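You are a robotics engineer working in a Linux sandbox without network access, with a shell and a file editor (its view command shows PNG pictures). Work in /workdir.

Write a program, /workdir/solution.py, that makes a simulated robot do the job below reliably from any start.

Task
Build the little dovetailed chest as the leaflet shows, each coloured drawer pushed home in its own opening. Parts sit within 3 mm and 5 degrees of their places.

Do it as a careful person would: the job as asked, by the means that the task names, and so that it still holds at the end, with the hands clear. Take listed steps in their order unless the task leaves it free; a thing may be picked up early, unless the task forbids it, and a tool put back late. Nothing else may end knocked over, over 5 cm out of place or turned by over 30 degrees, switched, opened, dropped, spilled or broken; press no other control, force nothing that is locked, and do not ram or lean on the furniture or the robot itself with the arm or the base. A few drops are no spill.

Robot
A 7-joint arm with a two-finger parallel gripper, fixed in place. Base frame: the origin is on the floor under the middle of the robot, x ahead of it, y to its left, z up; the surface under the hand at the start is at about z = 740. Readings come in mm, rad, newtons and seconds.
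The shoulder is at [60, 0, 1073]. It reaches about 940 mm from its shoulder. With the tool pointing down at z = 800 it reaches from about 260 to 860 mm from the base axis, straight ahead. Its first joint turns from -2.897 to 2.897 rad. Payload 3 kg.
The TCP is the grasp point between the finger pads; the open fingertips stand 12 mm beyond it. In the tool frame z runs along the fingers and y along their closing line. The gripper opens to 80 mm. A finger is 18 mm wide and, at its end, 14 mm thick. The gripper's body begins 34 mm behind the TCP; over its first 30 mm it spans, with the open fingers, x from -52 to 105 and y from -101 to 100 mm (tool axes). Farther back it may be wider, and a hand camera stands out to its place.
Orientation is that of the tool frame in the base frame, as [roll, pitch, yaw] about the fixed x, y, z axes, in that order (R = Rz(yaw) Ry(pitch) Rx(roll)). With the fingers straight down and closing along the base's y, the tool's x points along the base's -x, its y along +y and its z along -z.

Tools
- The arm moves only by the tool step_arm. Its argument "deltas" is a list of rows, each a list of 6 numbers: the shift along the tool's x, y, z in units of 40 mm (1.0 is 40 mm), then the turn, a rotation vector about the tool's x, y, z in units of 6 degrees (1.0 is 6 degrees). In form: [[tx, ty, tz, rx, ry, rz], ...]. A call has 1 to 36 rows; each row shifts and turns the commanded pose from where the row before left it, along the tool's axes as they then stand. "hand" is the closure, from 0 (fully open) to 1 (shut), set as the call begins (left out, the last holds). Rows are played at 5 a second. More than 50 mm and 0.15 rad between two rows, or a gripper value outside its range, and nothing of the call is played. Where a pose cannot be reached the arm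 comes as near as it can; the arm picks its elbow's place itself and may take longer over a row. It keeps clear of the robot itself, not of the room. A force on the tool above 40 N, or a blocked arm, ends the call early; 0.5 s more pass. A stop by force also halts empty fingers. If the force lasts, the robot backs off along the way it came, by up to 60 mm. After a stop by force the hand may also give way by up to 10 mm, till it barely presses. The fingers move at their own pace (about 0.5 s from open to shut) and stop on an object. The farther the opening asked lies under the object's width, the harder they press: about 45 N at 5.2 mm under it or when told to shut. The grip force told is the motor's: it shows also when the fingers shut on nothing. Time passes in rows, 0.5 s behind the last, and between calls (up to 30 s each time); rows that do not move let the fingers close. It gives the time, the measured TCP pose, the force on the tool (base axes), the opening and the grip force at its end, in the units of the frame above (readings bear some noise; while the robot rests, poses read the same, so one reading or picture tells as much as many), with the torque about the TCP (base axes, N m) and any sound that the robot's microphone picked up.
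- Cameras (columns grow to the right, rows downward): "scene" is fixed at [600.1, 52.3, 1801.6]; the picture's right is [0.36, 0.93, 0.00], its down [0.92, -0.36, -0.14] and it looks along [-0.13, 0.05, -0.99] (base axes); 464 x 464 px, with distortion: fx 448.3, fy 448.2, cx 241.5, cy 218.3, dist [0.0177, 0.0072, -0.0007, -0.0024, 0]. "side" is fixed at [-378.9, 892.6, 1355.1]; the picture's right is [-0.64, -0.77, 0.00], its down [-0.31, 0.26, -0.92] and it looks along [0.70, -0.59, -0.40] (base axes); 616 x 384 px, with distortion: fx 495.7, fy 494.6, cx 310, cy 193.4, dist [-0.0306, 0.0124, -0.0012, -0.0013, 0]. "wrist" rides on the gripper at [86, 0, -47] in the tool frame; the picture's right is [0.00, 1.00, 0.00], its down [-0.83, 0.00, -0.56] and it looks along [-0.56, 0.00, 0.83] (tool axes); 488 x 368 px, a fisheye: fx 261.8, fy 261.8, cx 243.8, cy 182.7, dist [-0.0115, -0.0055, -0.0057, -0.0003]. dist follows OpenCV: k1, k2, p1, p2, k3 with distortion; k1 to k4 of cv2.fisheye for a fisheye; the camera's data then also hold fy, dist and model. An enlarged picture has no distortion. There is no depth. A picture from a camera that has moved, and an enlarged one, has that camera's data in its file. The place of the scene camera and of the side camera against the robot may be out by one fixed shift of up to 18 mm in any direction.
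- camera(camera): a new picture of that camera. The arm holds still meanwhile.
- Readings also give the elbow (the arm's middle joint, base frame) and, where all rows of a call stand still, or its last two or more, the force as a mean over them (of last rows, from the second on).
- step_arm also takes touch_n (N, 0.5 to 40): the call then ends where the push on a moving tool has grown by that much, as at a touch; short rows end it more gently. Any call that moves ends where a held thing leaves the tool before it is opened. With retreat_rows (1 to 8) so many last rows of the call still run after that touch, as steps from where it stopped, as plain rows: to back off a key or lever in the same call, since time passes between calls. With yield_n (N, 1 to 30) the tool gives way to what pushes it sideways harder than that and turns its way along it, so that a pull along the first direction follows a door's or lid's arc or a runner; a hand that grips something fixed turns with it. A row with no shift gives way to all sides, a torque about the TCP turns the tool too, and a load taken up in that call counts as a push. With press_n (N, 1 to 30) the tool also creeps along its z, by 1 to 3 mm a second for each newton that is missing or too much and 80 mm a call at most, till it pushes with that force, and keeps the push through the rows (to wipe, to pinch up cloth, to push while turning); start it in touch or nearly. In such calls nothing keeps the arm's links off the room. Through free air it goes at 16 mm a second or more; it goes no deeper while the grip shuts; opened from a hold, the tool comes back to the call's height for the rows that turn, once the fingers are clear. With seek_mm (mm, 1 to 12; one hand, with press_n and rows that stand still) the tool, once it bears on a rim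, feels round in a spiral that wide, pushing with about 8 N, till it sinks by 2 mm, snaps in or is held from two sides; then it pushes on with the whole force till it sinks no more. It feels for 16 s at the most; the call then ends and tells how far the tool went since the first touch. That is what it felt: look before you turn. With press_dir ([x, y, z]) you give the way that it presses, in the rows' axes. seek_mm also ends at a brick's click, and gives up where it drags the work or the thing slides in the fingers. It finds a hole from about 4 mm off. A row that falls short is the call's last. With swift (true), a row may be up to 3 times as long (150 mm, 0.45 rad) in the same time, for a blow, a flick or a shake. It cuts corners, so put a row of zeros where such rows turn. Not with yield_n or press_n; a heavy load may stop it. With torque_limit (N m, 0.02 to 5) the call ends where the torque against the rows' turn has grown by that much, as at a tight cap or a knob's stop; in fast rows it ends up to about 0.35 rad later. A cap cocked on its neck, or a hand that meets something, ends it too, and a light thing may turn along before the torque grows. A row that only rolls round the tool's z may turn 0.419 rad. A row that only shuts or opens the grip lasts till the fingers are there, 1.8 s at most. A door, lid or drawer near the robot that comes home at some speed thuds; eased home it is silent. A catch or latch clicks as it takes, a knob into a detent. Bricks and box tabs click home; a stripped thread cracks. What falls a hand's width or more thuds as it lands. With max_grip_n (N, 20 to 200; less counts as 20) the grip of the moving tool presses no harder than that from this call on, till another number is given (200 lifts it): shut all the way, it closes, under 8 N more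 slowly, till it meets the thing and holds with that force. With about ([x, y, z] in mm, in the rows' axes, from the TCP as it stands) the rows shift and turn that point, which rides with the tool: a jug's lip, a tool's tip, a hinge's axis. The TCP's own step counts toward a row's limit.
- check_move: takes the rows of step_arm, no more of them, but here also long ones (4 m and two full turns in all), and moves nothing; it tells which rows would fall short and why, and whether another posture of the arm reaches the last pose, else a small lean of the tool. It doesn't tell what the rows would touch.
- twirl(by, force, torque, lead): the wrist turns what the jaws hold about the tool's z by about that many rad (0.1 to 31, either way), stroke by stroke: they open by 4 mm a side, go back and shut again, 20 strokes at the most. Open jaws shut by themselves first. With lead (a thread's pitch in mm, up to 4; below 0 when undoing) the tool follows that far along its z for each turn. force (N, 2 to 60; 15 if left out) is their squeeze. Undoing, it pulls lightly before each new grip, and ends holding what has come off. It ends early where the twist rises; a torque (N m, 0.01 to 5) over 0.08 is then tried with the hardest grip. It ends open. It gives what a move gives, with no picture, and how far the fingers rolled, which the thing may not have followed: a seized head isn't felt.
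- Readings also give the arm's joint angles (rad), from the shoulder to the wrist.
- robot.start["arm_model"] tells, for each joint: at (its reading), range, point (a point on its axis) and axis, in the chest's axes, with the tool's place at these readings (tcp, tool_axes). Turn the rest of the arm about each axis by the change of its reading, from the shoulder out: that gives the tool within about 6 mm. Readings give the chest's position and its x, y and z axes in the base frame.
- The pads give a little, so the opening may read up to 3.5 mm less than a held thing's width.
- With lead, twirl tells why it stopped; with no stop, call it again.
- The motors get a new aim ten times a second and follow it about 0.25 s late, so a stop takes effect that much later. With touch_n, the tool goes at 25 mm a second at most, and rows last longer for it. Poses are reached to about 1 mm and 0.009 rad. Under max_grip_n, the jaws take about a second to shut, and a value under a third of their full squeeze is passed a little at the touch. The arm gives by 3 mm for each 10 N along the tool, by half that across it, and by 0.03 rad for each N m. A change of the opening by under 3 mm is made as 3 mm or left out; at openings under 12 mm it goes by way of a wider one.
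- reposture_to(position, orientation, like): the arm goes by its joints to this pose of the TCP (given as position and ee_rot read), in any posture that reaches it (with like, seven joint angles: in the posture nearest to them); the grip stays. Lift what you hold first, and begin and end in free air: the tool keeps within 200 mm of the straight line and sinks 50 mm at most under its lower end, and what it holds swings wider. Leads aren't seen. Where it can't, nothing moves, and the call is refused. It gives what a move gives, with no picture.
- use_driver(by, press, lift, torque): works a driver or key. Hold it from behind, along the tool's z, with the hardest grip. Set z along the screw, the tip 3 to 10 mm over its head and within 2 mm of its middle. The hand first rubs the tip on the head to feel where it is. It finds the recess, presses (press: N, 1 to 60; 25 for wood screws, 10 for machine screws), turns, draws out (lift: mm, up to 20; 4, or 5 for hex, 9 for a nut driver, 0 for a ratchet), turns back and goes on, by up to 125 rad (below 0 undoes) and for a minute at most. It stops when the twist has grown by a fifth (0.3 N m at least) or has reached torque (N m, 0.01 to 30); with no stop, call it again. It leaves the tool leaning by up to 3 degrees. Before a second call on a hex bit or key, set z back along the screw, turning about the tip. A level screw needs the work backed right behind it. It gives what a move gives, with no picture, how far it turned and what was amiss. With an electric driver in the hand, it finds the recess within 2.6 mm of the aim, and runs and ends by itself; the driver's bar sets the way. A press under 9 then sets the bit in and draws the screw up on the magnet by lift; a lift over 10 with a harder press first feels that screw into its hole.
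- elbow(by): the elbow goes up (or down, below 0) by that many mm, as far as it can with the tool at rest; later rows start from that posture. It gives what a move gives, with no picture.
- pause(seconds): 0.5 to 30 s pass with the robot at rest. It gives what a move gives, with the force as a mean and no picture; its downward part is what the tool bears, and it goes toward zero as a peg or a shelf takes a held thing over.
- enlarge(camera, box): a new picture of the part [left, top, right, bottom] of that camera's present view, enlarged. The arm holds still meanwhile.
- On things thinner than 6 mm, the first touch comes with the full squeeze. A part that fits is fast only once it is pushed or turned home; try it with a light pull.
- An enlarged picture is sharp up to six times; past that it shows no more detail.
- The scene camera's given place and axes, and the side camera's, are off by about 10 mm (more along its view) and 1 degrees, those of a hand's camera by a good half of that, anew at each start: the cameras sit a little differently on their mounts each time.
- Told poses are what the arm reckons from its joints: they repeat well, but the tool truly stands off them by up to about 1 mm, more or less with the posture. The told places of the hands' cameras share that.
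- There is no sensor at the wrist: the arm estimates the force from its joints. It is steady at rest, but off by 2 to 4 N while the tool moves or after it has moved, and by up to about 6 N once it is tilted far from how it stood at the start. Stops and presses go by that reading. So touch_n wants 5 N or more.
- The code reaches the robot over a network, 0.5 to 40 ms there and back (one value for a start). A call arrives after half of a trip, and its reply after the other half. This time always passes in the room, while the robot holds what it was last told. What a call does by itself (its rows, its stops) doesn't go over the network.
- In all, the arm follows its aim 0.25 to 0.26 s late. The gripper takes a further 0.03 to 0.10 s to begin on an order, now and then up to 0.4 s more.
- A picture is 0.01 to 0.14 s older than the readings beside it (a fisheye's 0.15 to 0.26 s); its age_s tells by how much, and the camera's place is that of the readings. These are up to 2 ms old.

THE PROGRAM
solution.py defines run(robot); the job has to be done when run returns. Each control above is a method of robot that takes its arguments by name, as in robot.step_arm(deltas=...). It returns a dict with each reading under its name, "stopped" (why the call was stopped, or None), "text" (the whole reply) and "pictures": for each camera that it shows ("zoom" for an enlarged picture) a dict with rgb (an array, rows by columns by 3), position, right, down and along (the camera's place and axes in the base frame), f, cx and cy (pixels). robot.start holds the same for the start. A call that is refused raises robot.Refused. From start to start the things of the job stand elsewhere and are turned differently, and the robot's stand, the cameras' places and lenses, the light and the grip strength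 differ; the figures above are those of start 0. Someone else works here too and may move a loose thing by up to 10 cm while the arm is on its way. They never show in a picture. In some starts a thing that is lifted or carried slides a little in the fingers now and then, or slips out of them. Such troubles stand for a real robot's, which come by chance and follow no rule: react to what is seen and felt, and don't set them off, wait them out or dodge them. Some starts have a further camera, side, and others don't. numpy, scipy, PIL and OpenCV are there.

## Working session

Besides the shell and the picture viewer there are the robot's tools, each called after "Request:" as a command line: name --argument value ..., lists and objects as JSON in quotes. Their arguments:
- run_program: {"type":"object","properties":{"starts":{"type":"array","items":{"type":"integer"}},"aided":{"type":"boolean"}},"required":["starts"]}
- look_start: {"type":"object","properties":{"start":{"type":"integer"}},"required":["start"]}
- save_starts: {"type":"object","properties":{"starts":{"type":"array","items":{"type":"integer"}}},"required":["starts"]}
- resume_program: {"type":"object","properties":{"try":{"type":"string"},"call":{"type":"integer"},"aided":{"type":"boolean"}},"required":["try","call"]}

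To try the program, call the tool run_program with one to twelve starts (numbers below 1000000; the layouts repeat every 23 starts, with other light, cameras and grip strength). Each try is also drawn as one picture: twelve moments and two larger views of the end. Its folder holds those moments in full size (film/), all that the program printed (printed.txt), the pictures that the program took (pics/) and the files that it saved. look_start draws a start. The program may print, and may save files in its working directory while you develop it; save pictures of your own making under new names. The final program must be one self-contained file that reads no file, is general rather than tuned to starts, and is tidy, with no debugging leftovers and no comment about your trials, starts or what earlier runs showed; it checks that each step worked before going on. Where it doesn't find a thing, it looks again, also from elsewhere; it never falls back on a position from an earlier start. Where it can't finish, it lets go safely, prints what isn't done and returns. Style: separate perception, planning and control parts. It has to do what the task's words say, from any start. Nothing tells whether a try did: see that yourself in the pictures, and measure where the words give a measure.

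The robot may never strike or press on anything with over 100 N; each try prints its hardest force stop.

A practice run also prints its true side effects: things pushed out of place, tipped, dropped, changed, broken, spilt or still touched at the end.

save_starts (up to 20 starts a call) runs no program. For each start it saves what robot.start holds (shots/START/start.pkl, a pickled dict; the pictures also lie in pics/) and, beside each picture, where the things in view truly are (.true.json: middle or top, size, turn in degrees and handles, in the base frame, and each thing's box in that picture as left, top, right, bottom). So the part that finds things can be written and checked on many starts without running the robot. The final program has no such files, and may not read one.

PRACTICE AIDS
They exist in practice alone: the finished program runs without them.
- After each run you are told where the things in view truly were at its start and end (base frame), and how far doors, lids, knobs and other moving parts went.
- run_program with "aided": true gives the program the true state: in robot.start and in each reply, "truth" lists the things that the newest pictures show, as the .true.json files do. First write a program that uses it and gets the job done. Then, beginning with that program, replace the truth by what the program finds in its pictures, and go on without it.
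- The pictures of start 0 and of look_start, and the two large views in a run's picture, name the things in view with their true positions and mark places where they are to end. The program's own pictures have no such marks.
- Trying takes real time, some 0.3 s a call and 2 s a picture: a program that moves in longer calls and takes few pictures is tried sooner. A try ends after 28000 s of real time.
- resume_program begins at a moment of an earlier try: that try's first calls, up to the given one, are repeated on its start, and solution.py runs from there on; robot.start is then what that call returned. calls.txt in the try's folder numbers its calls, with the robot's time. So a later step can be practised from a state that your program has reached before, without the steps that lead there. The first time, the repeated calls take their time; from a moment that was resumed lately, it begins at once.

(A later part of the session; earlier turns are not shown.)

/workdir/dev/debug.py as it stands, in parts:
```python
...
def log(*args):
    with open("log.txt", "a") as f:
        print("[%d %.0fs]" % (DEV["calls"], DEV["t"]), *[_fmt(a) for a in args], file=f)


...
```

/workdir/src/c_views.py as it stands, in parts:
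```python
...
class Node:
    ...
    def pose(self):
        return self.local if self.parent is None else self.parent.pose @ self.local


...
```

```bash
cd /workdir; cat > lg.sh <<'E'
#!/bin/bash
# lg.sh RUN [grep -v pattern] [width] : compact log
cd /workdir; d=runs/$1; [ -d $d ] || d=$(ls -d runs/$1* | head -1); sed -E 's/ +/ /g; s/\[ /[/g; s/ \]/]/g; s/step_arm stopped in //; s/; the commanded pose[^(]*//' $d/log.txt | grep -Ev "${2:-^$}" | cut -c1-${3:-200}
E
for d in runs/022_start* runs/023_start*; do n=$(basename $d); echo "== $n"; ./lg.sh $n | grep -E "TROUBLE|STOPPED|SOUND|follow|fell short|Error" | cut -c1-170; done
```

```text
== 022_start1
[63 120s] follow 1 0.78 (0.78 0.64 0.65)
[86 147s] follow 0 0.60 (0.60 0.60 0.89 0.54 0.31)
[98 170s] STOPPED row 7: the held thing left the tool(2.20 0.00 -1.10)
[98 170s] SOUND (heard: thud)
[98 170s] TROUBLE stopped in row 7: the held thing left the tool
== 022_start2
[67 127s] follow 0 0.76 (0.76 0.76 0.76 0.54)
[70 130s] follow 0 0.76 (0.76 0.76 0.60)
[84 168s] follow 0 0.87 (0.88)
[99 194s] follow 0 0.77 (0.77 0.76)
[153 239s] follow 0 0.75 (0.75 0.75 0.71 0.39)
[162 250s] TROUBLE the divider is not where it was
[204 301s] follow 0 0.70 (0.71 0.71 0.61 0.32)
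[208 305s] follow 0 0.71 (0.71 0.71 0.41 0.34)
[216 312s] follow 0 0.68 (0.68 0.41 0.69 0.67 0.37 0.33)
[219 316s] follow 0 0.62 (0.62 0.61 0.56 0.46)
[222 319s] follow 0 0.76 (0.76 0.76)
[225 321s] follow 0 0.77 (0.77 0.77)
[290 405s] follow 0 0.79 (0.69 0.79 0.67 0.62)
[293 408s] follow 0 0.70 (0.72 0.69 0.61 0.49)
[297 412s] follow 0 0.76 (0.76 0.54 0.57 0.32)
[305 426s] follow 0 0.78 (0.79 0.78 0.76 0.75 0.78 0.76 0.73)
[332 467s] follow 1 0.65 (0.65 0.65 0.66)
[336 470s] follow 0 0.77 (0.77 0.63 0.61 0.60)
[336 470s] follow 1 0.67 (0.67 0.66 0.46)
[346 479s] follow 0 0.67 (0.60 0.68 0.55 0.58 0.66 0.50 0.52 0.48)
[346 479s] follow 1 0.72 (0.77 0.67 0.68)
[349 483s] follow 0 0.70 (0.67 0.56 0.42 0.38)
[353 487s] follow 0 0.76 (0.77 0.77 0.21 0.30)
[361 500s] follow 0 0.77 (0.77 0.77 0.75 0.76 0.77 0.75)
[378 530s] follow 0 0.75 (0.76 0.76 0.49 0.44)
[384 536s] follow 0 0.78 (0.76 0.76 0.13 0.52)
[387 539s] follow 0 0.76 (0.77 0.78 0.63 0.56)
[387 539s] follow 1 0.76 (0.75 0.38 0.18 0.24)
[399 556s] follow 0 0.80 (0.79 0.80 0.79 0.77)
[417 586s] follow 0 0.78 (0.78 0.51 0.79 0.38)
[417 586s] follow 1 0.72 (0.73 0.74)
[421 591s] follow 0 0.78 (0.62 0.79 0.10 0.47 0.79 0.62 0.42 0.62)
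[421 591s] follow 1 0.72 (0.72 0.77)
[424 596s] follow 0 0.76 (0.77 0.72 0.71 0.65)
[424 596s] follow 1 0.74 (0.74 0.44 0.39 0.27)
[428 601s] follow 0 0.78 (0.79 0.77 0.20)
[436 614s] follow 0 0.79 (0.80 0.80 0.79 0.80)
== 022_start3
[79 156s] follow 0 0.51 (0.51 0.51 0.84 0.84 0.74)
[109 191s] follow 0 0.77 (0.77 0.77)
[142 225s] follow 0 0.76 (0.76 0.76 0.38)
[174 256s] follow 0 0.76 (0.76 0.76)
[179 277s] follow 0 0.21 (0.23 0.82 0.39)
[185 289s] follow 0 0.76 (0.77 0.76)
[197 305s] follow 0 0.65 (0.65 0.63 0.65 0.32)
[201 308s] follow 0 0.61 (0.61 0.36 0.61 0.31)
[205 312s] follow 0 0.62 (0.63 0.37 0.62 0.29 0.62 0.35)
[208 317s] follow 0 0.70 (0.69 0.69 0.68 0.26)
[208 317s] follow 1 0.77 (0.77 0.58 0.71 0.43)
[211 321s] follow 1 0.77 (0.84 0.70 0.53)
[227 343s] follow 0 0.75 (0.75 0.75 0.74 0.71)
[231 346s] follow 0 0.77 (0.77 0.54 0.57 0.44)
[246 361s] STOPPED row 3: it sank and bears again, or is held from two sides(-0.70 0.00 2.60)
[277 394s] follow 0 0.72 (0.71 0.72 0.57 0.64 0.72 0.71 0.52 0.53)
[280 399s] follow 0 0.63 (0.64 0.63 0.40 0.30)
[284 403s] follow 0 0.74 (0.77 0.77 0.76 0.64)
[292 418s] follow 0 0.78 (0.79 0.79 0.81 0.80)
[320 470s] follow 1 0.55 (0.55 0.60 0.45)
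[324 473s] follow 1 0.57 (0.57 0.63)
[334 481s] follow 0 0.71 (0.78 0.75 0.66 0.70 0.75 0.78 0.77)
[334 481s] follow 1 0.62 (0.62 0.83 0.33)
[338 486s] follow 0 0.76 (0.77 0.76 0.34 0.60)
[343 491s] follow 0 0.76 (0.75 0.72 0.63 0.71 0.76 0.58 0.59 0.53)
[346 495s] follow 0 0.68 (0.67 0.59 0.47 0.47)
[358 517s] follow 0 0.72 (0.80 0.79 0.81 0.74 0.78 0.83 0.82)
[370 538s] follow 0 0.66 (0.70 0.76 0.70 0.75)
[370 538s] follow 1 0.61 (0.61 0.45 0.57 0.40)
[374 542s] follow 0 0.73 (0.72 0.71 0.64 0.70)
[374 542s] follow 1 0.57 (0.56 0.55 0.52 0.47)
[378 547s] follow 0 0.68 (0.65 0.72 0.34 0.65 0.67 0.73 0.49)
[378 547s] follow 1 0.57 (0.56 0.52 0.46 0.65)
[381 553s] follow 0 0.69 (0.70 0.72 0.75 0.60)
[384 556s] follow 0 0.71 (0.72 0.78 0.73 0.74)
[396 574s] follow 0 0.74 (0.78 0.78 0.78 0.78 0.75 0.78 0.78)
[409 605s] follow 0 0.65 (0.67 0.46 0.49 0.63)
[413 608s] follow 0 0.74 (0.73 0.75 0.63 0.58)
[419 614s] follow 0 0.72 (0.57 0.74 0.18 0.51 0.74 0.45 0.52 0.68)
[419 614s] follow 1 0.68 (0.68 0.68)
[422 619s] follow 0 0.73 (0.74 0.70 0.74 0.54)
[422 619s] follow 1 0.74 (0.74 0.37 0.38)
[426 624s] follow 0 0.73 (0.78 0.77 0.65 0.63)
[434 638s] follow 0 0.79 (0.79 0.79 0.79 0.80)
== 022_start4
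[69 136s] follow 0 0.51 (0.51 0.51 0.87 0.24)
[133 203s] follow 1 0.78 (0.79 0.75 0.61 0.66)
[189 266s] follow 0 0.65 (0.65 0.64 0.65 0.43)
[193 270s] follow 0 0.65 (0.66 0.56 0.40 0.34)
[197 274s] follow 0 0.68 (0.69 0.44 0.68 0.69 0.35 0.29)
[200 278s] follow 0 0.67 (0.67 0.64 0.51 0.26)
[203 282s] follow 0 0.76 (0.76 0.76)
[270 376s] follow 0 0.75 (0.75 0.67 0.49 0.58)
[270 376s] follow 1 0.75 (0.76 0.76)
[288 392s] follow 0 0.82 (0.66 0.82 0.57 0.63)
[288 392s] follow 1 0.77 (0.77 0.58)
[291 395s] follow 0 0.69 (0.69 0.69 0.41)
[295 398s] follow 0 0.73 (0.78 0.78 0.31)
[304 423s] follow 0 0.81 (0.79 0.79 0.79 0.74)
[320 442s] follow 0 0.75 (0.76 0.64 0.68 0.64)
[327 448s] follow 0 0.71 (0.56 0.71 0.51 0.59 0.73 0.47 0.51 0.54)
[330 452s] follow 0 0.72 (0.71 0.48 0.69 0.42)
[334 456s] follow 0 0.71 (0.81 0.80 0.74 0.28)
[342 469s] follow 0 0.82 (0.81 0.83 0.81 0.82)
[354 495s] follow 0 0.72 (0.75 0.74 0.71 0.46)
[358 498s] follow 0 0.70 (0.72 0.70 0.45 0.55)
[358 498s] follow 1 0.77 (0.77 0.74 0.48)
[364 504s] follow 0 0.72 (0.63 0.64 0.33 0.52 0.70 0.70 0.65 0.69)
[367 509s] follow 0 0.72 (0.79 0.79 0.79 0.76)
[382 525s] follow 0 0.81 (0.82 0.82 0.81 0.73)
[397 561s] follow 0 0.75 (0.78 0.72 0.75 0.71)
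[401 564s] follow 0 0.72 (0.75 0.75 0.61 0.54)
[408 571s] follow 0 0.73 (0.62 0.75 0.14 0.52 0.73 0.57 0.60 0.68)
[408 571s] follow 1 0.73 (0.71 0.72)
[411 576s] follow 0 0.71 (0.71 0.63 0.65 0.70)
[415 580s] follow 0 0.72 (0.79 0.42 0.23)
[423 593s] follow 0 0.73 (0.76 0.75 0.76 0.75 0.78 0.81)
== 023_start10
[73 164s] follow 0 0.80 (0.86)
[91 188s] follow 0 0.77 (0.78 0.77)
[100 195s] follow 0 0.76 (0.77 0.77)
[103 198s] follow 0 0.76 (0.76 0.76)
[152 275s] follow 1 0.77 (0.76 0.52 0.67 0.39)
[170 289s] follow 1 0.78 (0.77 0.76 0.40 0.55)
[173 293s] follow 0 0.67 (0.69 0.71 0.64 0.71)
[176 296s] follow 0 0.67 (0.69 0.67 0.25)
[180 299s] follow 0 0.76 (0.76 0.70)
[192 323s] follow 0 0.71 (0.71 0.71 0.41)
[196 326s] follow 0 0.71 (0.75 0.74)
[204 349s] follow 0 0.68 (0.84 0.84 0.65)
[223 385s] follow 0 0.72 (0.72 0.52 0.72 0.51)
[223 385s] follow 1 0.74 (0.74 0.74 0.56)
[227 389s] follow 0 0.69 (0.70 0.70 0.36 0.30)
[227 389s] follow 1 0.73 (0.73 0.73 0.47)
[238 399s] follow 0 0.72 (0.72 0.45 0.73 0.71 0.27 0.26)
[238 399s] follow 1 0.74 (0.74 0.75 0.50 0.37)
[241 404s] follow 0 0.73 (0.72 0.71 0.20)
[241 404s] follow 1 0.76 (0.76 0.57 0.76 0.47)
[244 410s] follow 0 0.75 (0.75 0.75 0.63 0.41)
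[244 410s] follow 1 0.73 (0.73 0.60 0.55 0.39)
[260 431s] follow 1 0.58 (0.87 0.87 0.50)
[297 468s] follow 0 0.78 (0.76 0.78 0.62 0.67)
[300 471s] follow 0 0.68 (0.68 0.68 0.57 0.42)
[314 503s] follow 0 0.78 (0.79 0.79 0.79 0.75)
[330 525s] follow 0 0.77 (0.79 0.60 0.62 0.65)
[339 533s] follow 0 0.80 (0.72 0.77 0.64 0.71)
[342 536s] follow 0 0.66 (0.69 0.60 0.42 0.44)
[356 567s] follow 0 0.78 (0.80 0.79 0.77 0.78)
[370 597s] follow 0 0.74 (0.74 0.74 0.74 0.76)
[374 600s] follow 0 0.73 (0.73 0.72 0.72 0.74)
[383 609s] follow 0 0.79 (0.58 0.65 0.47 0.54)
[401 628s] follow 0 0.77 (0.78 0.78 0.78 0.79 0.78 0.78 0.70)
[405 638s] TROUBLE there is no place to look at the green from
[405 638s] TROUBLE there is no place to look at the green from
[405 638s] TROUBLE there is no place to look at the green from
[405 638s] TROUBLE there is no place to look at the green from
== 023_start11
[69 165s] follow 0 0.47 (0.48 0.46 0.86 0.86 0.34)
[93 198s] follow 0 0.78 (0.78 0.78)
[134 245s] follow 0 0.29 (0.37 0.37 0.42 0.39)
[134 245s] follow 1 0.71 (0.70 0.74 0.60 0.68)
[135 249s] STOPPED row 6: the force on the tool changed by as much as was asked(1.30 -2.40 4.10)
[138 250s] follow 0 0.55 (0.58 0.63 0.57 0.28)
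[138 250s] follow 1 0.70 (0.76 0.76 0.71 0.70)
[139 254s] STOPPED row 4: the force on the tool changed by as much as was asked(-1.70 -2.30 5.80)
[142 254s] follow 0 0.68 (0.68 0.67 0.25)
[142 254s] follow 1 0.69 (0.70 0.73 0.77 0.61)
[145 258s] follow 0 0.52 (0.56 0.33 0.47 0.55)
[149 262s] follow 0 0.65 (0.66 0.54 0.50)
[161 280s] follow 0 0.55 (0.55 0.42 0.36 0.32)
[165 284s] follow 0 0.64 (0.64 0.35 0.37 0.51)
[170 304s] follow 0 0.39 (0.44 0.73 0.44 0.36)
[174 309s] follow 0 0.73 (0.73 0.73 0.66)
[176 317s] follow 0 0.65 (0.65 0.65)
[188 335s] follow 0 0.58 (0.56 0.35 0.35 0.29)
[192 338s] follow 0 0.50 (0.50 0.33 0.36 0.32)
[196 343s] follow 0 0.43 (0.42 0.33 0.44 0.36 0.39 0.32)
[199 347s] follow 0 0.43 (0.44 0.40 0.41 0.33)
[202 351s] follow 0 0.64 (0.64 0.64)
[206 355s] follow 0 0.72 (0.72 0.71)
[218 375s] follow 0 0.68 (0.68 0.64 0.56 0.67)
[222 379s] follow 0 0.67 (0.67 0.63 0.25)
[228 384s] follow 0 0.66 (0.66 0.66 0.66 0.28)
[231 386s] follow 0 0.76 (0.77 0.77 0.29 0.32)
[237 395s] follow 0 0.74 (0.74 0.74)
[250 420s] follow 0 0.75 (0.76 0.44 0.61)
[250 420s] follow 1 0.74 (0.73 0.72 0.73 0.61)
[254 424s] follow 0 0.72 (0.72 0.73 0.54 0.45)
[254 424s] follow 1 0.77 (0.77 0.59 0.45)
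[259 430s] follow 0 0.73 (0.65 0.72 0.63 0.55 0.72 0.72 0.54 0.47)
[259 430s] follow 1 0.76 (0.76 0.58 0.45)
[262 434s] follow 0 0.66 (0.66 0.64 0.52)
[266 438s] follow 0 0.76 (0.77 0.76 0.76 0.47)
[274 452s] follow 0 0.73 (0.75 0.74 0.73 0.67 0.74 0.74)
[302 497s] follow 0 0.65 (0.68 0.55 0.54)
[302 497s] follow 1 0.58 (0.81 0.79 0.43)
[306 501s] follow 0 0.63 (0.60 0.57 0.60 0.54)
[314 508s] follow 0 0.69 (0.56 0.67 0.53 0.65 0.71 0.65 0.49 0.56)
[314 508s] follow 1 0.72 (0.82 0.52 0.59)
[317 513s] follow 0 0.60 (0.61 0.35 0.59 0.51)
[321 517s] follow 0 0.77 (0.77 0.76 0.74 0.47)
[329 532s] follow 0 0.72 (0.72 0.72 0.72 0.72 0.73 0.73)
[341 550s] follow 0 0.71 (0.70 0.71 0.39 0.70)
[345 554s] follow 0 0.71 (0.71 0.70 0.71 0.35)
[349 558s] follow 0 0.75 (0.71 0.65 0.50 0.58 0.75 0.69 0.75 0.75)
[355 566s] follow 0 0.76 (0.80 0.77)
[367 580s] follow 0 0.69 (0.72 0.72 0.72 0.71 0.71 0.69)
[380 612s] follow 0 0.71 (0.71 0.71 0.51 0.50)
[384 616s] follow 0 0.73 (0.74 0.74 0.49)
[384 616s] follow 1 0.78 (0.78 0.77)
[395 626s] follow 0 0.75 (0.50 0.66 0.43 0.49 0.77 0.76 0.70 0.55)
[395 626s] follow 1 0.78 (0.77 0.62)
[401 634s] follow 0 0.78 (0.78 0.73)
[405 638s] follow 0 0.77 (0.78 0.75 0.26)
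[413 650s] follow 0 0.75 (0.76 0.76 0.75 0.75 0.76 0.76 0.76)
== 023_start12
[72 145s] follow 0 0.83 (0.83)
[145 219s] follow 1 0.75 (0.74 0.76 0.62 0.75)
[148 223s] follow 1 0.70 (0.70 0.67 0.51 0.78)
[151 226s] follow 0 0.74 (0.77 0.79 0.47)
[151 226s] follow 1 0.59 (0.78 0.69 0.67 0.67)
[154 229s] follow 1 0.59 (0.60 0.61 0.60 0.67)
[155 231s] STOPPED row 4: the force on the tool changed by as much as was asked(0.80 -0.30 0.90)
[158 232s] follow 0 0.30 (0.31 0.45 0.71 0.21)
[158 232s] follow 1 0.62 (0.62 0.35 0.31 0.65)
[161 237s] follow 0 0.26 (0.27 0.78 0.42 0.23)
[161 237s] follow 1 0.54 (0.69 0.79 0.53 0.35)
[213 319s] follow 0 0.69 (0.70 0.68 0.42 0.27)
[213 319s] follow 1 0.73 (0.73 0.73 0.40)
[217 323s] follow 0 0.67 (0.67 0.66 0.46 0.48)
[217 323s] follow 1 0.76 (0.76 0.76 0.37)
[228 333s] follow 0 0.69 (0.68 0.42 0.69 0.41 0.43 0.34)
[228 333s] follow 1 0.75 (0.75 0.75 0.41)
[231 338s] follow 0 0.69 (0.69 0.68 0.39 0.31)
[231 338s] follow 1 0.77 (0.77 0.77 0.37)
[234 343s] follow 0 0.78 (0.78 0.78 0.78)
[234 343s] follow 1 0.74 (0.74 0.60 0.72 0.48)
[250 366s] follow 0 0.77 (0.77 0.71 0.77 0.77)
[254 370s] follow 0 0.77 (0.77 0.75 0.25)
[259 374s] follow 0 0.74 (0.75 0.72 0.72 0.33)
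[262 377s] follow 0 0.76 (0.76 0.78 0.76)
[281 413s] follow 0 0.57 (0.58 0.57 0.46 0.41)
[281 413s] follow 1 0.73 (0.73 0.74 0.69 0.60)
[285 418s] follow 0 0.59 (0.58 0.43 0.43 0.38)
[285 418s] follow 1 0.73 (0.73 0.77)
[296 428s] follow 0 0.66 (0.49 0.63 0.53 0.60 0.66 0.67 0.68)
[296 428s] follow 1 0.73 (0.73 0.66 0.65)
[299 433s] follow 0 0.64 (0.64 0.64 0.63)
[303 436s] follow 0 0.75 (0.75 0.75 0.39 0.68)
[312 462s] follow 0 0.79 (0.79 0.79 0.79 0.75)
[340 509s] follow 0 0.69 (0.69 0.36 0.38 0.55)
[340 509s] follow 1 0.75 (0.76 0.73)
[344 512s] follow 0 0.67 (0.67 0.48 0.56 0.54)
[344 512s] follow 1 0.75 (0.75 0.76)
[348 517s] follow 0 0.70 (0.39 0.52 0.41 0.51 0.71 0.73 0.49 0.46)
[348 517s] follow 1 0.75 (0.75 0.62 0.71)
[351 522s] follow 0 0.61 (0.60 0.59 0.46 0.33)
[355 526s] follow 0 0.75 (0.76 0.74 0.30)
[365 556s] follow 0 0.76 (0.80 0.80 0.78 0.78 0.80 0.80 0.76 0.72)
[378 583s] follow 0 0.74 (0.73 0.73 0.70 0.59)
[378 583s] follow 1 0.70 (0.70 0.75 0.75)
[382 587s] follow 0 0.74 (0.74 0.72 0.67 0.62)
[382 587s] follow 1 0.75 (0.75 0.77)
[394 598s] follow 0 0.75 (0.59 0.67 0.47 0.60 0.75 0.62 0.69 0.64)
[394 598s] follow 1 0.76 (0.76 0.76 0.44)
[400 606s] follow 0 0.77 (0.86 0.86 0.86)
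[412 621s] follow 0 0.78 (0.78 0.78 0.78 0.75 0.77 0.78 0.78 0.63)
[424 646s] follow 0 0.73 (0.72 0.70 0.71)
[428 649s] follow 0 0.69 (0.68 0.69 0.60)
[428 649s] follow 1 0.76 (0.77 0.75)
[437 658s] follow 0 0.69 (0.58 0.63 0.39 0.58 0.69 0.71 0.63 0.65)
[437 658s] follow 1 0.76 (0.77 0.76 0.42)
[440 664s] follow 0 0.76 (0.76 0.75 0.75 0.59)
[443 668s] follow 1 0.77 (0.76 0.74)
[455 681s] follow 0 0.79 (0.80 0.79 0.79 0.77)
== 023_start13
[51 124s] STOPPED row 3: it sank and bears again, or is held from two sides(0.40 1.40 -1.00)
[68 148s] follow 0 0.87 (0.87)
[161 252s] follow 1 0.73 (0.73 0.72 0.75 0.77)
[164 254s] follow 1 0.75 (0.75 0.70 0.76 0.67)
[183 289s] follow 0 0.70 (0.70 0.70 0.66)
[187 293s] follow 0 0.71 (0.71 0.47 0.70 0.27)
[196 300s] follow 0 0.72 (0.73 0.48 0.74 0.74 0.72 0.35)
[199 305s] follow 0 0.76 (0.76 0.76 0.45)
[218 332s] follow 0 0.75 (0.76 0.75 0.75 0.46)
[222 336s] follow 0 0.70 (0.72 0.72 0.71 0.41)
[236 347s] follow 0 0.73 (0.73 0.73 0.72)
[239 350s] follow 0 0.77 (0.77 0.76 0.75 0.73)
[257 381s] follow 0 0.76 (0.76 0.55 0.55 0.40)
[257 381s] follow 1 0.78 (0.78 0.67)
[261 385s] follow 0 0.73 (0.73 0.48 0.53 0.57)
[274 396s] follow 0 0.72 (0.68 0.72 0.57 0.57 0.72 0.72 0.73 0.49)
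[277 400s] follow 0 0.73 (0.70 0.73 0.51 0.56)
[281 404s] follow 0 0.69 (0.69 0.74 0.70 0.50)
[289 422s] follow 0 0.75 (0.75 0.75 0.78 0.67 0.80 0.80)
[301 444s] follow 1 0.76 (0.76 0.74)
[305 447s] follow 0 0.73 (0.73 0.53 0.54 0.49)
[309 451s] follow 0 0.75 (0.63 0.72 0.55 0.58 0.73 0.64 0.54 0.41)
[312 456s] follow 0 0.72 (0.70 0.67 0.35 0.35)
[316 460s] follow 0 0.70 (0.75 0.63 0.61 0.71)
[324 477s] follow 0 0.79 (0.79 0.79 0.80 0.80)
[336 499s] follow 0 0.68 (0.71 0.64 0.48)
[336 499s] follow 1 0.74 (0.72 0.72)
[340 503s] follow 1 0.70 (0.69 0.71)
[346 509s] follow 0 0.81 (0.60 0.79 0.22 0.53)
[346 509s] follow 1 0.67 (0.70 0.70)
[349 513s] follow 0 0.76 (0.77 0.77 0.57 0.38)
[353 517s] follow 0 0.72 (0.81 0.74 0.71 0.26)
[361 532s] follow 0 0.81 (0.81 0.81 0.80 0.74)
[374 558s] follow 1 0.74 (0.73 0.75 0.38)
[378 562s] follow 0 0.72 (0.72 0.47 0.71)
[378 562s] follow 1 0.75 (0.75 0.78)
[382 567s] follow 0 0.71 (0.65 0.69 0.46 0.63 0.74 0.71 0.72 0.53)
[382 567s] follow 1 0.77 (0.77 0.51 0.54 0.48)
[385 573s] follow 0 0.78 (0.80 0.78 0.60)
[400 596s] follow 0 0.82 (0.81 0.82 0.81 0.82)
== 023_start14
[69 150s] follow 0 0.48 (0.49 0.50 0.87 0.32)
[108 196s] STOPPED row 1: the held thing left the tool(-1.70 0.40 -1.20)
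[108 196s] TROUBLE stopped in row 1: the held thing left the tool
== 023_start15
[74 144s] follow 0 0.50 (0.49 0.47 0.87 0.87)
[149 220s] follow 1 0.69 (0.69 0.61 0.64 0.53)
[152 223s] follow 1 0.67 (0.67 0.62 0.52 0.63)
[203 278s] follow 0 0.73 (0.75 0.75 0.44)
[207 282s] follow 0 0.78 (0.79 0.78 0.38 0.45)
[211 286s] follow 0 0.76 (0.76 0.55 0.76 0.68 0.47 0.46)
[214 290s] follow 0 0.72 (0.69 0.70 0.44)
[217 295s] follow 0 0.77 (0.77 0.77 0.47)
[296 411s] follow 0 0.81 (0.70 0.80 0.69 0.72)
[312 442s] follow 0 0.82 (0.84 0.84 0.82 0.81)
[335 470s] follow 0 0.83 (0.72 0.83 0.65 0.70)
[350 489s] follow 0 0.82 (0.84 0.83 0.82 0.82)
[389 539s] follow 0 0.83 (0.56 0.77 0.25 0.60)
[392 542s] follow 0 0.75 (0.76 0.77 0.69 0.50)
[396 547s] follow 0 0.72 (0.81 0.80 0.81 0.28)
[404 561s] follow 0 0.72 (0.79 0.78 0.79 0.75 0.83 0.82)
[427 604s] follow 0 0.79 (0.65 0.76 0.24 0.54)
[427 604s] follow 1 0.73 (0.69 0.70)
[430 609s] follow 0 0.76 (0.76 0.76 0.73 0.59)
[442 625s] follow 0 0.82 (0.82 0.82 0.81 0.80)
== 023_start16
[60 125s] follow 1 0.77 (0.76 0.84 0.60 0.58)
[77 150s] follow 0 0.86 (0.86)
[170 252s] follow 0 0.76 (0.77 0.77 0.75)
[186 264s] follow 0 0.78 (0.78 0.78 0.78 0.31)
[189 276s] follow 0 0.74 (0.74 0.74)
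[201 293s] follow 0 0.66 (0.67 0.67 0.68 0.44)
[205 296s] follow 0 0.68 (0.68 0.53 0.50 0.36)
[209 300s] follow 0 0.69 (0.68 0.40 0.69 0.68 0.31 0.36)
[212 304s] follow 0 0.70 (0.69 0.68 0.51 0.47)
[215 308s] follow 0 0.74 (0.74 0.72)
[231 327s] follow 0 0.73 (0.73 0.71 0.45 0.35)
[235 331s] follow 0 0.73 (0.73 0.71 0.38 0.25)
[240 335s] follow 0 0.75 (0.75 0.74 0.63 0.38)
[249 345s] follow 0 0.75 (0.76 0.75 0.74 0.75)
[261 361s] follow 1 0.59 (0.59 0.73 0.48)
[269 367s] follow 0 0.66 (0.68 0.66 0.61 0.67 0.71 0.58 0.60 0.60)
[273 371s] follow 0 0.74 (0.77 0.72 0.60 0.69)
[273 371s] follow 1 0.76 (0.76 0.81 0.52 0.58)
[279 378s] follow 0 0.73 (0.73 0.72 0.49 0.71 0.77 0.72 0.66 0.77)
[283 381s] follow 0 0.73 (0.73 0.61 0.69 0.58)
[283 381s] follow 1 0.71 (0.82 0.81 0.54 0.39)
[291 389s] follow 0 0.77 (0.76 0.77 0.65 0.73 0.77 0.76 0.77 0.76)
[294 393s] follow 0 0.78 (0.78 0.67 0.67 0.54)
[294 393s] follow 1 0.75 (0.78 0.57 0.48)
[298 398s] follow 0 0.63 (0.76 0.61 0.61 0.49)
[306 411s] follow 0 0.75 (0.77 0.79 0.77 0.79 0.78 0.79 0.78 0.45)
[333 460s] follow 0 0.75 (0.76 0.69 0.87 0.80)
[333 460s] follow 1 0.76 (0.77 0.81)
[337 464s] follow 1 0.75 (0.75 0.73 0.78)
[342 469s] follow 0 0.76 (0.67 0.69 0.54 0.66 0.76 0.71 0.64 0.61)
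[342 469s] follow 1 0.74 (0.74 0.80)
[345 474s] follow 0 0.76 (0.76 0.57 0.53 0.67)
[349 477s] follow 0 0.74 (0.81 0.57 0.78 0.40)
[357 492s] follow 0 0.81 (0.80 0.79 0.80 0.79)
[384 535s] follow 0 0.75 (0.75 0.71 0.71)
[384 535s] follow 1 0.69 (0.71 0.80 0.35 0.61)
[388 539s] follow 0 0.73 (0.75 0.76 0.74 0.76)
[397 547s] follow 0 0.73 (0.72 0.79 0.42 0.54 0.73 0.74 0.74 0.70)
[400 552s] follow 0 0.67 (0.69 0.70 0.69 0.62)
[403 556s] follow 0 0.67 (0.68 0.67 0.68 0.71)
[415 571s] follow 0 0.78 (0.78 0.78 0.78 0.80)
[420 582s] TROUBLE the green is not where it was
[438 614s] follow 0 0.77 (0.75 0.75 0.77 0.69)
[438 614s] follow 1 0.72 (0.72 0.53)
[442 618s] follow 0 0.67 (0.74 0.67 0.66)
[457 630s] follow 0 0.76 (0.57 0.69 0.43 0.54 0.74 0.78 0.77 0.74)
[460 635s] follow 0 0.71 (0.72 0.72 0.55)
[463 638s] follow 0 0.71 (0.72 0.67 0.74)
[467 642s] follow 0 0.78 (0.79 0.76 0.81 0.79)
[475 655s] follow 0 0.74 (0.78 0.75 0.76 0.73 0.79 0.80 0.72)
== 023_start5
[76 153s] follow 0 0.53 (0.51 0.84 0.84 0.84 0.36)
[94 180s] follow 0 0.78 (0.78 0.78 0.78)
[99 184s] follow 0 0.77 (0.77 0.77 0.31)
[102 186s] follow 0 0.75 (0.75 0.75)
[140 226s] follow 0 0.62 (0.62 0.59 0.51 0.30)
[143 229s] follow 0 0.64 (0.64 0.35 0.59 0.22)
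[147 232s] follow 0 0.73 (0.74 0.73)
[161 263s] follow 0 0.69 (0.71 0.67 0.19)
[165 266s] follow 0 0.75 (0.76 0.74)
[171 271s] follow 0 0.76 (0.76 0.75)
[181 285s] follow 0 0.77 (0.77 0.76)
[194 314s] follow 0 0.63 (0.66 0.64 0.66 0.38)
[198 317s] follow 0 0.63 (0.64 0.60 0.42 0.29)
[207 325s] follow 0 0.67 (0.68 0.42 0.68 0.68 0.28 0.43)
[210 329s] follow 0 0.68 (0.69 0.68 0.22 0.32)
[213 333s] follow 0 0.74 (0.74 0.74)
[233 358s] follow 0 0.73 (0.74 0.72 0.34 0.29)
[237 362s] follow 0 0.74 (0.74 0.74 0.59 0.35)
[241 365s] follow 0 0.77 (0.77 0.76 0.76 0.33)
[278 427s] follow 0 0.62 (0.61 0.49 0.44 0.60)
[278 427s] follow 1 0.71 (0.72 0.72 0.38)
[282 431s] follow 0 0.65 (0.66 0.66 0.53 0.48)
[282 431s] follow 1 0.72 (0.72 0.63 0.76 0.47)
[286 436s] follow 0 0.61 (0.49 0.61 0.49 0.52 0.61 0.62 0.65 0.45)
[286 436s] follow 1 0.69 (0.70 0.61 0.49)
[289 441s] follow 0 0.53 (0.53 0.53 0.53 0.37)
[293 445s] follow 0 0.63 (0.73 0.62 0.60)
[302 470s] follow 0 0.78 (0.78 0.78 0.76 0.75)
[327 514s] STOPPED row 4: the held thing left the tool(-0.10 1.70 -3.20)
[327 514s] TROUBLE stopped in row 4: the held thing left the tool
 raise Trouble(self.stopped or "the arm fell short")
== 023_start6
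[69 148s] follow 0 0.84 (0.84)
[110 195s] STOPPED row 5: the held thing left the tool(1.50 1.80 0.60)
[110 195s] TROUBLE stopped in row 5: the held thing left the tool
== 023_start7
[71 142s] follow 0 0.87 (0.87)
[176 252s] follow 0 0.78 (0.78 0.78 0.78)
[188 271s] follow 0 0.67 (0.67 0.68 0.52 0.36)
[192 274s] follow 0 0.63 (0.67 0.65 0.41 0.59)
[201 282s] follow 0 0.71 (0.72 0.46 0.71 0.70 0.39 0.31)
[201 282s] follow 1 0.77 (0.77 0.50)
[204 286s] follow 0 0.69 (0.70 0.66 0.68 0.66)
[261 354s] follow 1 0.65 (0.80 0.51 0.53)
[275 365s] follow 0 0.79 (0.77 0.79 0.67 0.68)
[275 365s] follow 1 0.78 (0.77 0.67 0.64)
[278 368s] follow 0 0.73 (0.72 0.74 0.56 0.38)
[290 386s] follow 0 0.80 (0.80 0.81 0.80 0.81)
[329 440s] follow 0 0.80 (0.73 0.79 0.69 0.73)
[332 443s] follow 0 0.78 (0.78 0.54 0.56 0.50)
[346 475s] follow 0 0.80 (0.79 0.80 0.79 0.79)
[358 496s] follow 0 0.67 (0.68 0.69 0.49 0.69)
[358 496s] follow 1 0.59 (0.67 0.55 0.55)
[362 501s] follow 0 0.72 (0.73 0.70 0.66 0.68)
[366 505s] follow 0 0.71 (0.67 0.73 0.42 0.58 0.72 0.70 0.53)
[369 510s] follow 0 0.73 (0.74 0.74 0.74)
[372 513s] follow 0 0.76 (0.77 0.72 0.74 0.74)
[384 528s] follow 0 0.79 (0.79 0.79 0.78 0.79)
[396 542s] follow 0 0.67 (0.67 0.66 0.67 0.50)
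[400 546s] follow 0 0.73 (0.73 0.72 0.64 0.53)
[408 553s] follow 0 0.69 (0.67 0.70 0.32 0.54 0.71 0.69 0.69 0.68)
[411 558s] follow 0 0.75 (0.75 0.67 0.68 0.71)
[414 562s] follow 0 0.76 (0.77 0.77 0.72 0.73)
[426 576s] follow 0 0.81 (0.82 0.82 0.82 0.81)
== 023_start8
[69 156s] follow 0 0.88 (0.88)
[135 222s] follow 1 0.69 (0.70 0.66 0.58 0.24)
[138 224s] follow 1 0.68 (0.67 0.64 0.63)
[173 276s] follow 1 0.77 (0.88 0.87 0.87 0.84)
[183 300s] follow 0 0.19 (0.27 0.83 0.83)
[202 330s] follow 0 0.72 (0.72 0.70 0.47 0.40)
[202 330s] follow 1 0.11 (0.12 0.80 0.53 0.80)
[211 339s] follow 0 0.78 (0.78 0.47)
[266 397s] follow 1 0.77 (0.78 0.62 0.48)
[280 407s] follow 0 0.80 (0.80 0.80 0.71 0.73)
[283 410s] follow 0 0.70 (0.68 0.67 0.51 0.54)
[297 442s] follow 0 0.80 (0.79 0.79 0.80 0.80)
[309 458s] follow 0 0.78 (0.82 0.65 0.67 0.59)
[309 458s] follow 1 0.78 (0.78 0.60)
[313 462s] follow 0 0.68 (0.68 0.48 0.55 0.61)
[313 462s] follow 1 0.76 (0.76 0.56)
[330 476s] follow 0 0.62 (0.77 0.76 0.55 0.71 0.77 0.50 0.62 0.45)
[333 480s] follow 0 0.68 (0.68 0.64 0.39 0.27)
[345 497s] follow 0 0.81 (0.81 0.81 0.81 0.80)
[357 513s] follow 0 0.69 (0.69 0.69 0.49 0.39)
[361 517s] follow 0 0.71 (0.70 0.70 0.62 0.64)
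[365 521s] follow 0 0.76 (0.67 0.69 0.53 0.61 0.73 0.75 0.70 0.63)
[368 526s] follow 0 0.76 (0.73 0.74 0.73)
[371 529s] follow 0 0.76 (0.76 0.68 0.75 0.75)
[383 543s] follow 0 0.76 (0.77 0.77 0.78 0.78 0.76 0.79 0.77)
[395 568s] follow 0 0.77 (0.80 0.76 0.58 0.33)
[399 571s] follow 0 0.77 (0.79 0.70 0.70)
[413 583s] follow 0 0.77 (0.67 0.66 0.45 0.62 0.77 0.77 0.76)
[413 583s] follow 1 0.74 (0.75 0.75)
[416 589s] follow 0 0.77 (0.77 0.74 0.52)
[416 589s] follow 1 0.77 (0.79 0.74 0.40 0.67)
[419 593s] follow 1 0.78 (0.78 0.75 0.36 0.87)
[423 598s] follow 0 0.77 (0.79 0.78 0.72)
[431 609s] follow 0 0.79 (0.80 0.79 0.80 0.80)
== 023_start9
[69 149s] follow 0 0.86 (0.86)
[93 184s] STOPPED row 5: the force on the tool changed by as much as was asked(0.20 -1.70 1.50)
[126 216s] follow 0 0.77 (0.77 0.76 0.59 0.54)
[126 216s] follow 1 0.48 (0.49 0.54 0.42 0.35)
[129 219s] follow 0 0.73 (0.73 0.72 0.71 0.56)
[129 219s] follow 1 0.46 (0.48 0.43 0.42 0.51)
[183 283s] follow 0 0.70 (0.72 0.67 0.73 0.47)
[187 287s] follow 0 0.73 (0.75 0.66 0.66 0.40)
[200 297s] follow 0 0.75 (0.76 0.51 0.76 0.75 0.63 0.34)
[200 297s] follow 1 0.78 (0.78 0.57 0.51)
[203 302s] follow 0 0.71 (0.72 0.71 0.77)
[254 357s] follow 1 0.66 (0.85 0.70 0.57)
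[258 360s] follow 0 0.75 (0.76 0.58 0.74 0.74)
[264 366s] follow 0 0.81 (0.85 0.84 0.75 0.81)
[268 369s] follow 0 0.76 (0.74 0.64 0.65 0.71)
[274 375s] follow 0 0.74 (0.68 0.75 0.61 0.66 0.74 0.74 0.56 0.60)
[277 379s] follow 0 0.73 (0.72 0.71 0.61 0.52)
[277 379s] follow 1 0.74 (0.81 0.67 0.53 0.49)
[281 383s] follow 0 0.77 (0.80 0.80 0.56 0.79)
[291 412s] follow 0 0.79 (0.81 0.81 0.82 0.82)
[318 455s] follow 0 0.65 (0.75 0.55 0.60 0.78)
[322 458s] follow 0 0.75 (0.78 0.77 0.48 0.50)
[339 472s] follow 0 0.72 (0.69 0.71 0.61 0.71 0.74 0.58 0.63 0.42)
[342 476s] follow 0 0.73 (0.73 0.62 0.63 0.68)
[354 493s] follow 0 0.76 (0.78 0.78 0.77 0.74 0.76 0.80 0.77 0.81)
[366 517s] follow 0 0.65 (0.73 0.73 0.72 0.68)
[375 524s] follow 0 0.76 (0.73 0.75 0.56 0.63 0.77 0.74 0.75 0.60)
[378 530s] follow 0 0.77 (0.78 0.77 0.76)
[381 533s] follow 0 0.77 (0.77 0.77 0.77 0.53)
[393 548s] follow 0 0.80 (0.81 0.81 0.81 0.82)
[405 569s] follow 0 0.75 (0.76 0.57 0.73 0.49)
[409 573s] follow 1 0.77 (0.77 0.77 0.45)
[414 578s] follow 0 0.74 (0.66 0.74 0.33 0.72 0.76 0.74 0.35 0.54)
[417 582s] follow 0 0.74 (0.74 0.75 0.57 0.64)
[421 586s] follow 0 0.73 (0.80 0.80 0.73 0.54)
[429 600s] follow 0 0.81 (0.81 0.82 0.81 0.79)
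```

```bash
cd /workdir; ./lg.sh 023_start10 | head -40; echo; ./lg.sh 023_start11 | grep -E "inspect|checkpoint|probe|entered|slide" | cut -c1-130 | head -70
```

```text
[11 14s] find leaflet [0.6 0.49 0.3] [[805.45 -342.99 872.5]]
[11 14s] find base [0.65 0.58 0.58] [[596.92 -215.72 747.49]]
[21 42s] calib view 0.82 [592.99 -224.17 751.91]
[21 42s] calib view 0.92 [596.43 -217.41 750.32]
[21 42s] calib view 0.85 [590.77 -212.26 753.46]
[21 42s] calib view 0.91 [585.02 -216.4 750.42]
[21 42s] calib view 0.89 [584.13 -221.64 752.4]
[21 42s] calibrated 0.89 90.26 [-4.12 -0.56 -3.14 0.51 -0.22 -0.04] [589.95 -218.73 753.12 0.04 0.01 -27.07]
[21 42s] find leaflet [0.6 0.47 0.32] [[799.69 -346.03 872.5]]
[21 42s] find top [0.66 0.31] [[746.41 -92.96 768.1]]
[21 42s] find red [0.68 0.66 0.66] [[364.67 -451.92 764.72]]
[21 42s] find yellow [0.54 0.51 0.49] [[427.86 -330.23 768.32]]
[21 42s] find blue [0.68 0.66 0.65] [[211.04 -360.08 768.26]]
[21 42s] find green [0.19 0.15 0.15] [[999.69 347.44 765.24]]
[21 42s] find right side [0.64 0.53 0.52] [[817.91 10.84 801.44]]
[21 42s] find left side [0.57 0.56 0.53] [[865.75 52.91 802.97]]
[21 42s] find shelf [0.64 0.44 0.38] [[749.53 219.88 770.39]]
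[21 42s] find back [0.45 0.43 0.42] [[632.24 -361.12 786.1]]
[21 42s] find divider [0.77 0.7 0.47] [[621.36 81.23 766.75]]
[21 42s] find carcase board [0.72 0.6 0.51] [[735.55 57.78 745.5]]
[21 42s] find drawer board [0.81 0.62 0.57] [[344.34 -320.14 745.5]]
[23 74s] locate right side 0.79 60.44 [817.35 10.32 803.08 0.04 0.01 -139.55]
[25 78s] locate right side 0.81 67.28 [817.21 10.41 802.74 0.03 0.02 -139.54]
[27 82s] locate left side 0.69 15.28 [866.14 52.44 802.85 -168.72 -62.19 -0.99]
[29 87s] locate left side 0.82 92.14 [865.8 52.19 803.15 168.86 62.21 -0.05]
[29 87s] checkpoint 1
[31 91s] locate right side 0.79 54.38 [816.91 10.77 802.96 -0.18 0.07 -139.54]
[33 95s] locate right side 0.82 62.95 [816.94 10.78 802.73 -0.02 0.04 -139.52]
[33 95s] grasp right side 0.00 [0. 0. 26.] 0.00
[36 99s] hover right side 0.86 (0.14 0.04)
[39 102s] grip right side 11.90 [0.9 1.3 -0.8]
[44 117s] watch [0.86 0.91] [589.66 -218.7 753.06 -27.05] [-0.23 -0.09 -0.35 -0.1 0.01 0.03]
[48 119s] watch [0.84 0.89] [589.82 -218.44 753.02 -27.06] [-0.22 -0.13 -0.37 -0.09 -0.03 0.08]
[52 123s] line up 4 0.73
[52 123s] lined (0 0) [-0.05 -0.22 -0.37 0.12 -0.22 -0.48]
[53 124s] probe -0.00 [0.12 0.47 -5.91 0.29 0.47 -5.94] [0.58 0.18 -1.2]
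[55 124s] watch [0.84 0.87] [589.97 -218.31 752.95 -26.9] [-0.24 -0.13 -0.35 -0.06 -0.02 0.08]
[55 124s] entered 3.33 [-0.06 0.11 8.37 0.23 0.11 8.33]
[55 124s] slide 8.35 [0.08 0.11 8.35] [0.6 -0.1 -1.2]
[58 126s] watch [0.82 0.87] [589.89 -218.11 753.01 -26.92] [-0.27 -0.14 -0.37 -0.05 -0.08 0.09]

[29 94s] checkpoint 1
[50 124s] probe -0.10 [-0.18 -0.02 -5.39 0.02 -0.02 -5.49] [-0.39 0.7 2.4]
[52 124s] entered 2.90 [0.16 -0.09 8.8 0.38 -0.09 8.72]
[52 124s] slide 8.76 [0.27 -0.09 8.76] [0.8 0. 2.4]
[55 126s] slide 0.09 [-0.12 0.08 0.09] [-0.1 -1.6 4.6]
[59 128s] inspect right side [-0.15 0.03 0.18 -0.12 -0.15 0.01]
[59 128s] checkpoint 2
[91 198s] probe 0.20 [-0.03 0.03 -5.72 0.01 0.03 -5.71] [-0.7 1.15 1.6]
[93 198s] entered 3.05 [-0.31 -0.08 8.65 -0.35 -0.08 8.61]
[93 198s] slide 8.63 [-0.33 -0.08 8.63] [-0.6 -1.2 1.6]
[96 201s] slide 0.35 [-0.13 -0.38 0.35] [-0.8 -2.1 8.6]
[100 204s] inspect left side [-0.04 -0.26 -0.21 -0.02 0.03 0.07]
[100 204s] checkpoint 3
[131 236s] probe 3.00 [0.91 -0.34 -2.51 0.91 -1.01 -1.89] [-0.6 2.25 9.5]
[134 245s] entered 34.55 [11.12 -7.32 26.32 9.59 -4.16 45.45]
[134 245s] slide 35.89 [10.36 -5.74 35.89] [0.8 -2. 4.2]
[138 250s] slide 23.03 [5.85 -3.4 23.03] [1.4 -1.1 2.6]
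[142 254s] slide 25.71 [30.03 -1.88 25.71] [1.8 -2.1 -0.1]
[145 258s] slide -0.23 [-1.36 -0.2 -0.23] [-0.4 -0.7 1.6]
[149 262s] inspect back [0.13 -0.14 1.63 -0.21 0.05 0.09]
[149 262s] checkpoint 4
[167 287s] probe 2.10 [0.16 -0.28 -3.37 -0.08 -0.28 -3.43] [-2.94 3.43 10.4]
[170 304s] entered 4.45 [-0.75 -0.46 -0.45 -0.25 -0.46 0.15]
[170 304s] slide -0.15 [-0.5 -0.46 -0.15] [-4. -0.2 7.8]
[174 309s] inspect divider [-0.07 -0.01 -1.06 0.78 -0.04 -0.26]
[174 309s] checkpoint 5
[194 343s] probe 0.31 [0.21 9.43 -0.12 0.21 9.27 -0.31] [0.06 0.67 1.3]
[196 343s] entered 6.77 [0.34 -74.91 0.15 0.34 -75.03 -0.03]
[196 343s] slide 74.97 [0.34 -74.97 0.06] [-0.6 -0.3 1.3]
[199 347s] slide 39.61 [0.08 -39.61 -0.01] [1.1 -0.1 0.6]
[202 351s] slide -0.79 [0.36 0.79 -0.34] [1.8 -0.7 0.5]
[206 355s] inspect shelf [0.43 0.56 -0.2 -0.27 0.1 -0.14]
[206 355s] checkpoint 6
[226 384s] probe 0.20 [0.35 0.3 -5.13 0.35 0.05 -5.78] [-2.83 0.94 1.2]
[228 384s] entered 2.68 [0.3 0.08 9.02 0.3 0.05 8.32]
[228 384s] slide 8.67 [0.3 0.06 8.67] [0.7 -2.9 1.2]
[231 386s] slide 0.21 [-0.13 -0.16 0.21] [1.5 -0.5 5.4]
[235 391s] inspect top [-0.05 0.06 -0.14 0.05 0.18 -0.15]
[235 391s] checkpoint 7
[257 430s] probe 0.16 [-0.37 9.56 0.37 -0.31 10.08 0.26] [-0.46 2.29 3.3]
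[259 430s] entered 6.92 [-0.39 -75.08 0.77 -0.23 -74.72 0.51]
[259 430s] slide 22.90 [-0.31 -74.9 0.64] [-1.7 -1.6 3.3]
[262 434s] slide -0.98 [-0.7 -51.02 0.06] [-1. -2.6 2.9]
[266 438s] inspect red [-0.41 -51.05 -0.26 1.33 -0.06 0.36]
[274 452s] inspect red [0.15 0.19 -0.07 0.34 0.16 0.08]
[274 452s] checkpoint 8
[312 508s] probe -0.44 [0.63 9.79 0.75 0.61 9.29 0.77] [-1.76 2.28 2.7]
[314 508s] entered 6.34 [0.44 -74.35 1.09 0.47 -75.66 1.01]
[314 508s] slide 23.00 [0.46 -75. 1.05] [-1. -2.7 2.7]
[317 513s] slide -0.79 [0.5 -51.21 0.75] [-0.6 -0.6 1.9]
[321 517s] inspect yellow [0.35 -51.51 -0. 0.16 -0.09 0.27]
[329 532s] inspect yellow [0.07 0.57 -0.09 -0.06 0.07 0.01]
[329 532s] checkpoint 9
[347 558s] probe -0.19 [0.09 9.34 -0.19 0.02 9.56 -0.08] [-0.72 1.29 3.5]
[349 558s] entered 6.71 [0.29 -75.29 -0.17 0.3 -74.83 -0.18]
[349 558s] slide 45.06 [0.29 -75.06 -0.17] [-0.7 -1.3 3.5]
[352 564s] slide 10.81 [0.17 -40.81 0.78] [0.9 -2.9 1.5]
[355 566s] slide -0.58 [0.2 -29.42 0.73] [1.3 -1.2 5.6]
[359 569s] inspect blue [0.29 -29.2 -0.26 0.48 0.2 -0.11]
[367 580s] inspect blue [0.09 0.06 0.05 -0.18 0.2 0.05]
[367 580s] checkpoint 10
[393 626s] probe 0.46 [-0.15 9.74 0.5 -0.01 9.43 0.29] [0.4 0.81 3.5]
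[395 626s] entered 7.28 [0.13 -74.43 1.01 0.27 -74.72 0.8]
[395 626s] slide 46.58 [0.2 -74.58 0.9] [-0.9 -0.1 3.5]
[398 632s] slide 11.62 [-0. -39.62 0.67] [-2. -2.3 2.8]
[401 634s] slide -0.78 [0.25 -27.22 0.03] [0.5 -2. 3.6]
[405 638s] inspect green [0.12 -27.48 -0.28 0.57 0.2 -0.2]
[413 650s] inspect green [0.33 -0.6 0.09 0.65 0.04 -0.5]
```

```bash
cd /workdir; ./lg.sh 023_start11 follow 150 | sed -n '/checkpoint 3/,/checkpoint 4/p'; ./lg.sh 023_start12 follow 150 | sed -n '/checkpoint 3/,/checkpoint 4/p' | tail -22; ls runs/023_start11/o1[1-4]*
```

```text
[100 204s] checkpoint 3
[102 207s] locate back 0.89 inf [123.44 734.91 790.7 0.05 0.05 126.68]
[102 207s] grasp back 0.00 [0. 0. 26.] 0.00
[105 213s] hover back 0.81 (0.45 0.23)
[108 217s] grip back 5.90 [0.3 0. 2.6]
[112 221s] watch [0.8 0.91] [307.26 468.82 752.9 122.16] [-0.63 -0.09 -0.42 -0.01 -0.23 0.02]
[116 224s] watch [0.83 0.9] [307.6 468.93 752.81 122.13] [-0.61 -0.08 -0.4 -0.01 -0.17 0.01]
[130 234s] line up 14 1.14
[130 234s] lined (0 0) [-0.3 0.34 0.29 -0.3 -0.08 0.3]
[131 236s] probe 3.00 [0.91 -0.34 -2.51 0.91 -1.01 -1.89] [-0.6 2.25 9.5]
[134 245s] watch [0.42 0.71] [306.66 470.65 753.42 122.95] [-0.57 -0.15 -0.32 0.28 -0.74 0.13]
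[134 245s] entered 34.55 [11.12 -7.32 26.32 9.59 -4.16 45.45]
[134 245s] slide 35.89 [10.36 -5.74 35.89] [0.8 -2. 4.2]
[135 249s] STOPPED row 6: the force on the tool changed by as much as was asked(1.30 -2.40 4.10)
[138 250s] watch [0.63 0.7] [306.32 468.86 753.09 122.27] [-0.98 -0.13 -0.42 0.28 -1.46 0.1]
[138 250s] slide 23.03 [5.85 -3.4 23.03] [1.4 -1.1 2.6]
[139 254s] STOPPED row 4: the force on the tool changed by as much as was asked(-1.70 -2.30 5.80)
[142 254s] watch [0.69 0.77] [306.08 468.93 753.31 122.01] [-2.02 0.06 2.44 0.51 -25.21 0.03]
[142 254s] slide 25.71 [30.03 -1.88 25.71] [1.8 -2.1 -0.1]
[145 258s] watch [0.52 0.78] [305.48 469.12 753.41 121.33] [-2.1 0.02 2.21 0.43 -26.05 0.13]
[145 258s] slide -0.23 [-1.36 -0.2 -0.23] [-0.4 -0.7 1.6]
[149 262s] watch [0.65 1.] [305.17 468.86 753.37 121.17] 
[149 262s] inspect back [0.13 -0.14 1.63 -0.21 0.05 0.09]
[149 262s] checkpoint 4
[139 214s] line up 17 1.26
[139 214s] lined (0 0) [-0.38 -0.38 -0.22 -0.38 0.19 -0.19]
[140 216s] probe 0.50 [-0.44 -0.19 -5.22 -0.44 0.38 -5.19] [0.93 0.66 1.5]
[142 216s] watch [0.86 0.8] [421.06 607.07 753.09 -110.39] [-1.07 0.1 0.02 -0.2 0.08 -0.01]
[142 216s] entered 2.74 [-0.19 0.15 77.2 -0.19 0.51 77.26]
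[142 216s] slide 77.23 [-0.19 0.33 77.23] [0.3 -1.1 1.5]
[145 219s] watch [0.82 0.75] [421.08 606.96 753.03 -110.42] [-1.18 0.19 -0.39 0.01 -0.35 -0.08]
[145 219s] slide 42.18 [1.04 0.05 42.18] [1.4 0.3 1.]
[148 223s] watch [0.81 0.78] [421.22 607. 753.17 -110.36] [-1.48 0.67 -3.67 0.15 1.6 0.3]
[148 223s] slide 10.66 [-1.02 0.53 10.66] [0.5 -0.1 2.]
[151 226s] watch [0.77 0.78] [421.09 607.16 753.2 -110.46] [-0.35 0.6 -3.59 0.23 1.63 0.22]
[151 226s] slide 3.48 [-2.09 0.57 3.48] [0.7 -3.3 9.5]
[154 229s] watch [0.81 0.67] [421.12 607.19 753.34 -110.44] [32.4 0.55 -5.47 1.82 2.7 0.29]
[154 229s] slide 4.09 [-35.69 -1.29 4.09] [2.6 0. 6.4]
[155 231s] STOPPED row 4: the force on the tool changed by as much as was asked(0.80 -0.30 0.90)
[158 232s] watch [0.71 0.62] [418.74 602.41 753.33 -110.82] [32.38 0.49 -5.42 1.79 2.62 0.21]
[158 232s] slide 3.57 [-35.48 -1.41 3.57] [0.5 -0.7 0.8]
[161 237s] watch [0.78 0.79] [408.66 576.22 753.68 -111.34] [12.51 0.07 -1.71 1.49 0.65 -0.01]
[161 237s] slide -0.01 [-9.81 -0.01 -0.01] [1.5 6.1 7.7]
[165 242s] watch [0.8 1.] [408.87 576.04 753.3 -111.38] 
[165 242s] inspect back [0.24 0. 0.45 -0.08 -0.85 0.14]
[165 242s] checkpoint 4
runs/023_start11/o112_watch.jpg
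runs/023_start11/o116_watch.jpg
runs/023_start11/o134_watch.jpg
runs/023_start11/o138_watch.jpg
runs/023_start11/o142_watch.jpg
runs/023_start11/o145_watch.jpg
runs/023_start11/o149_watch.jpg
```

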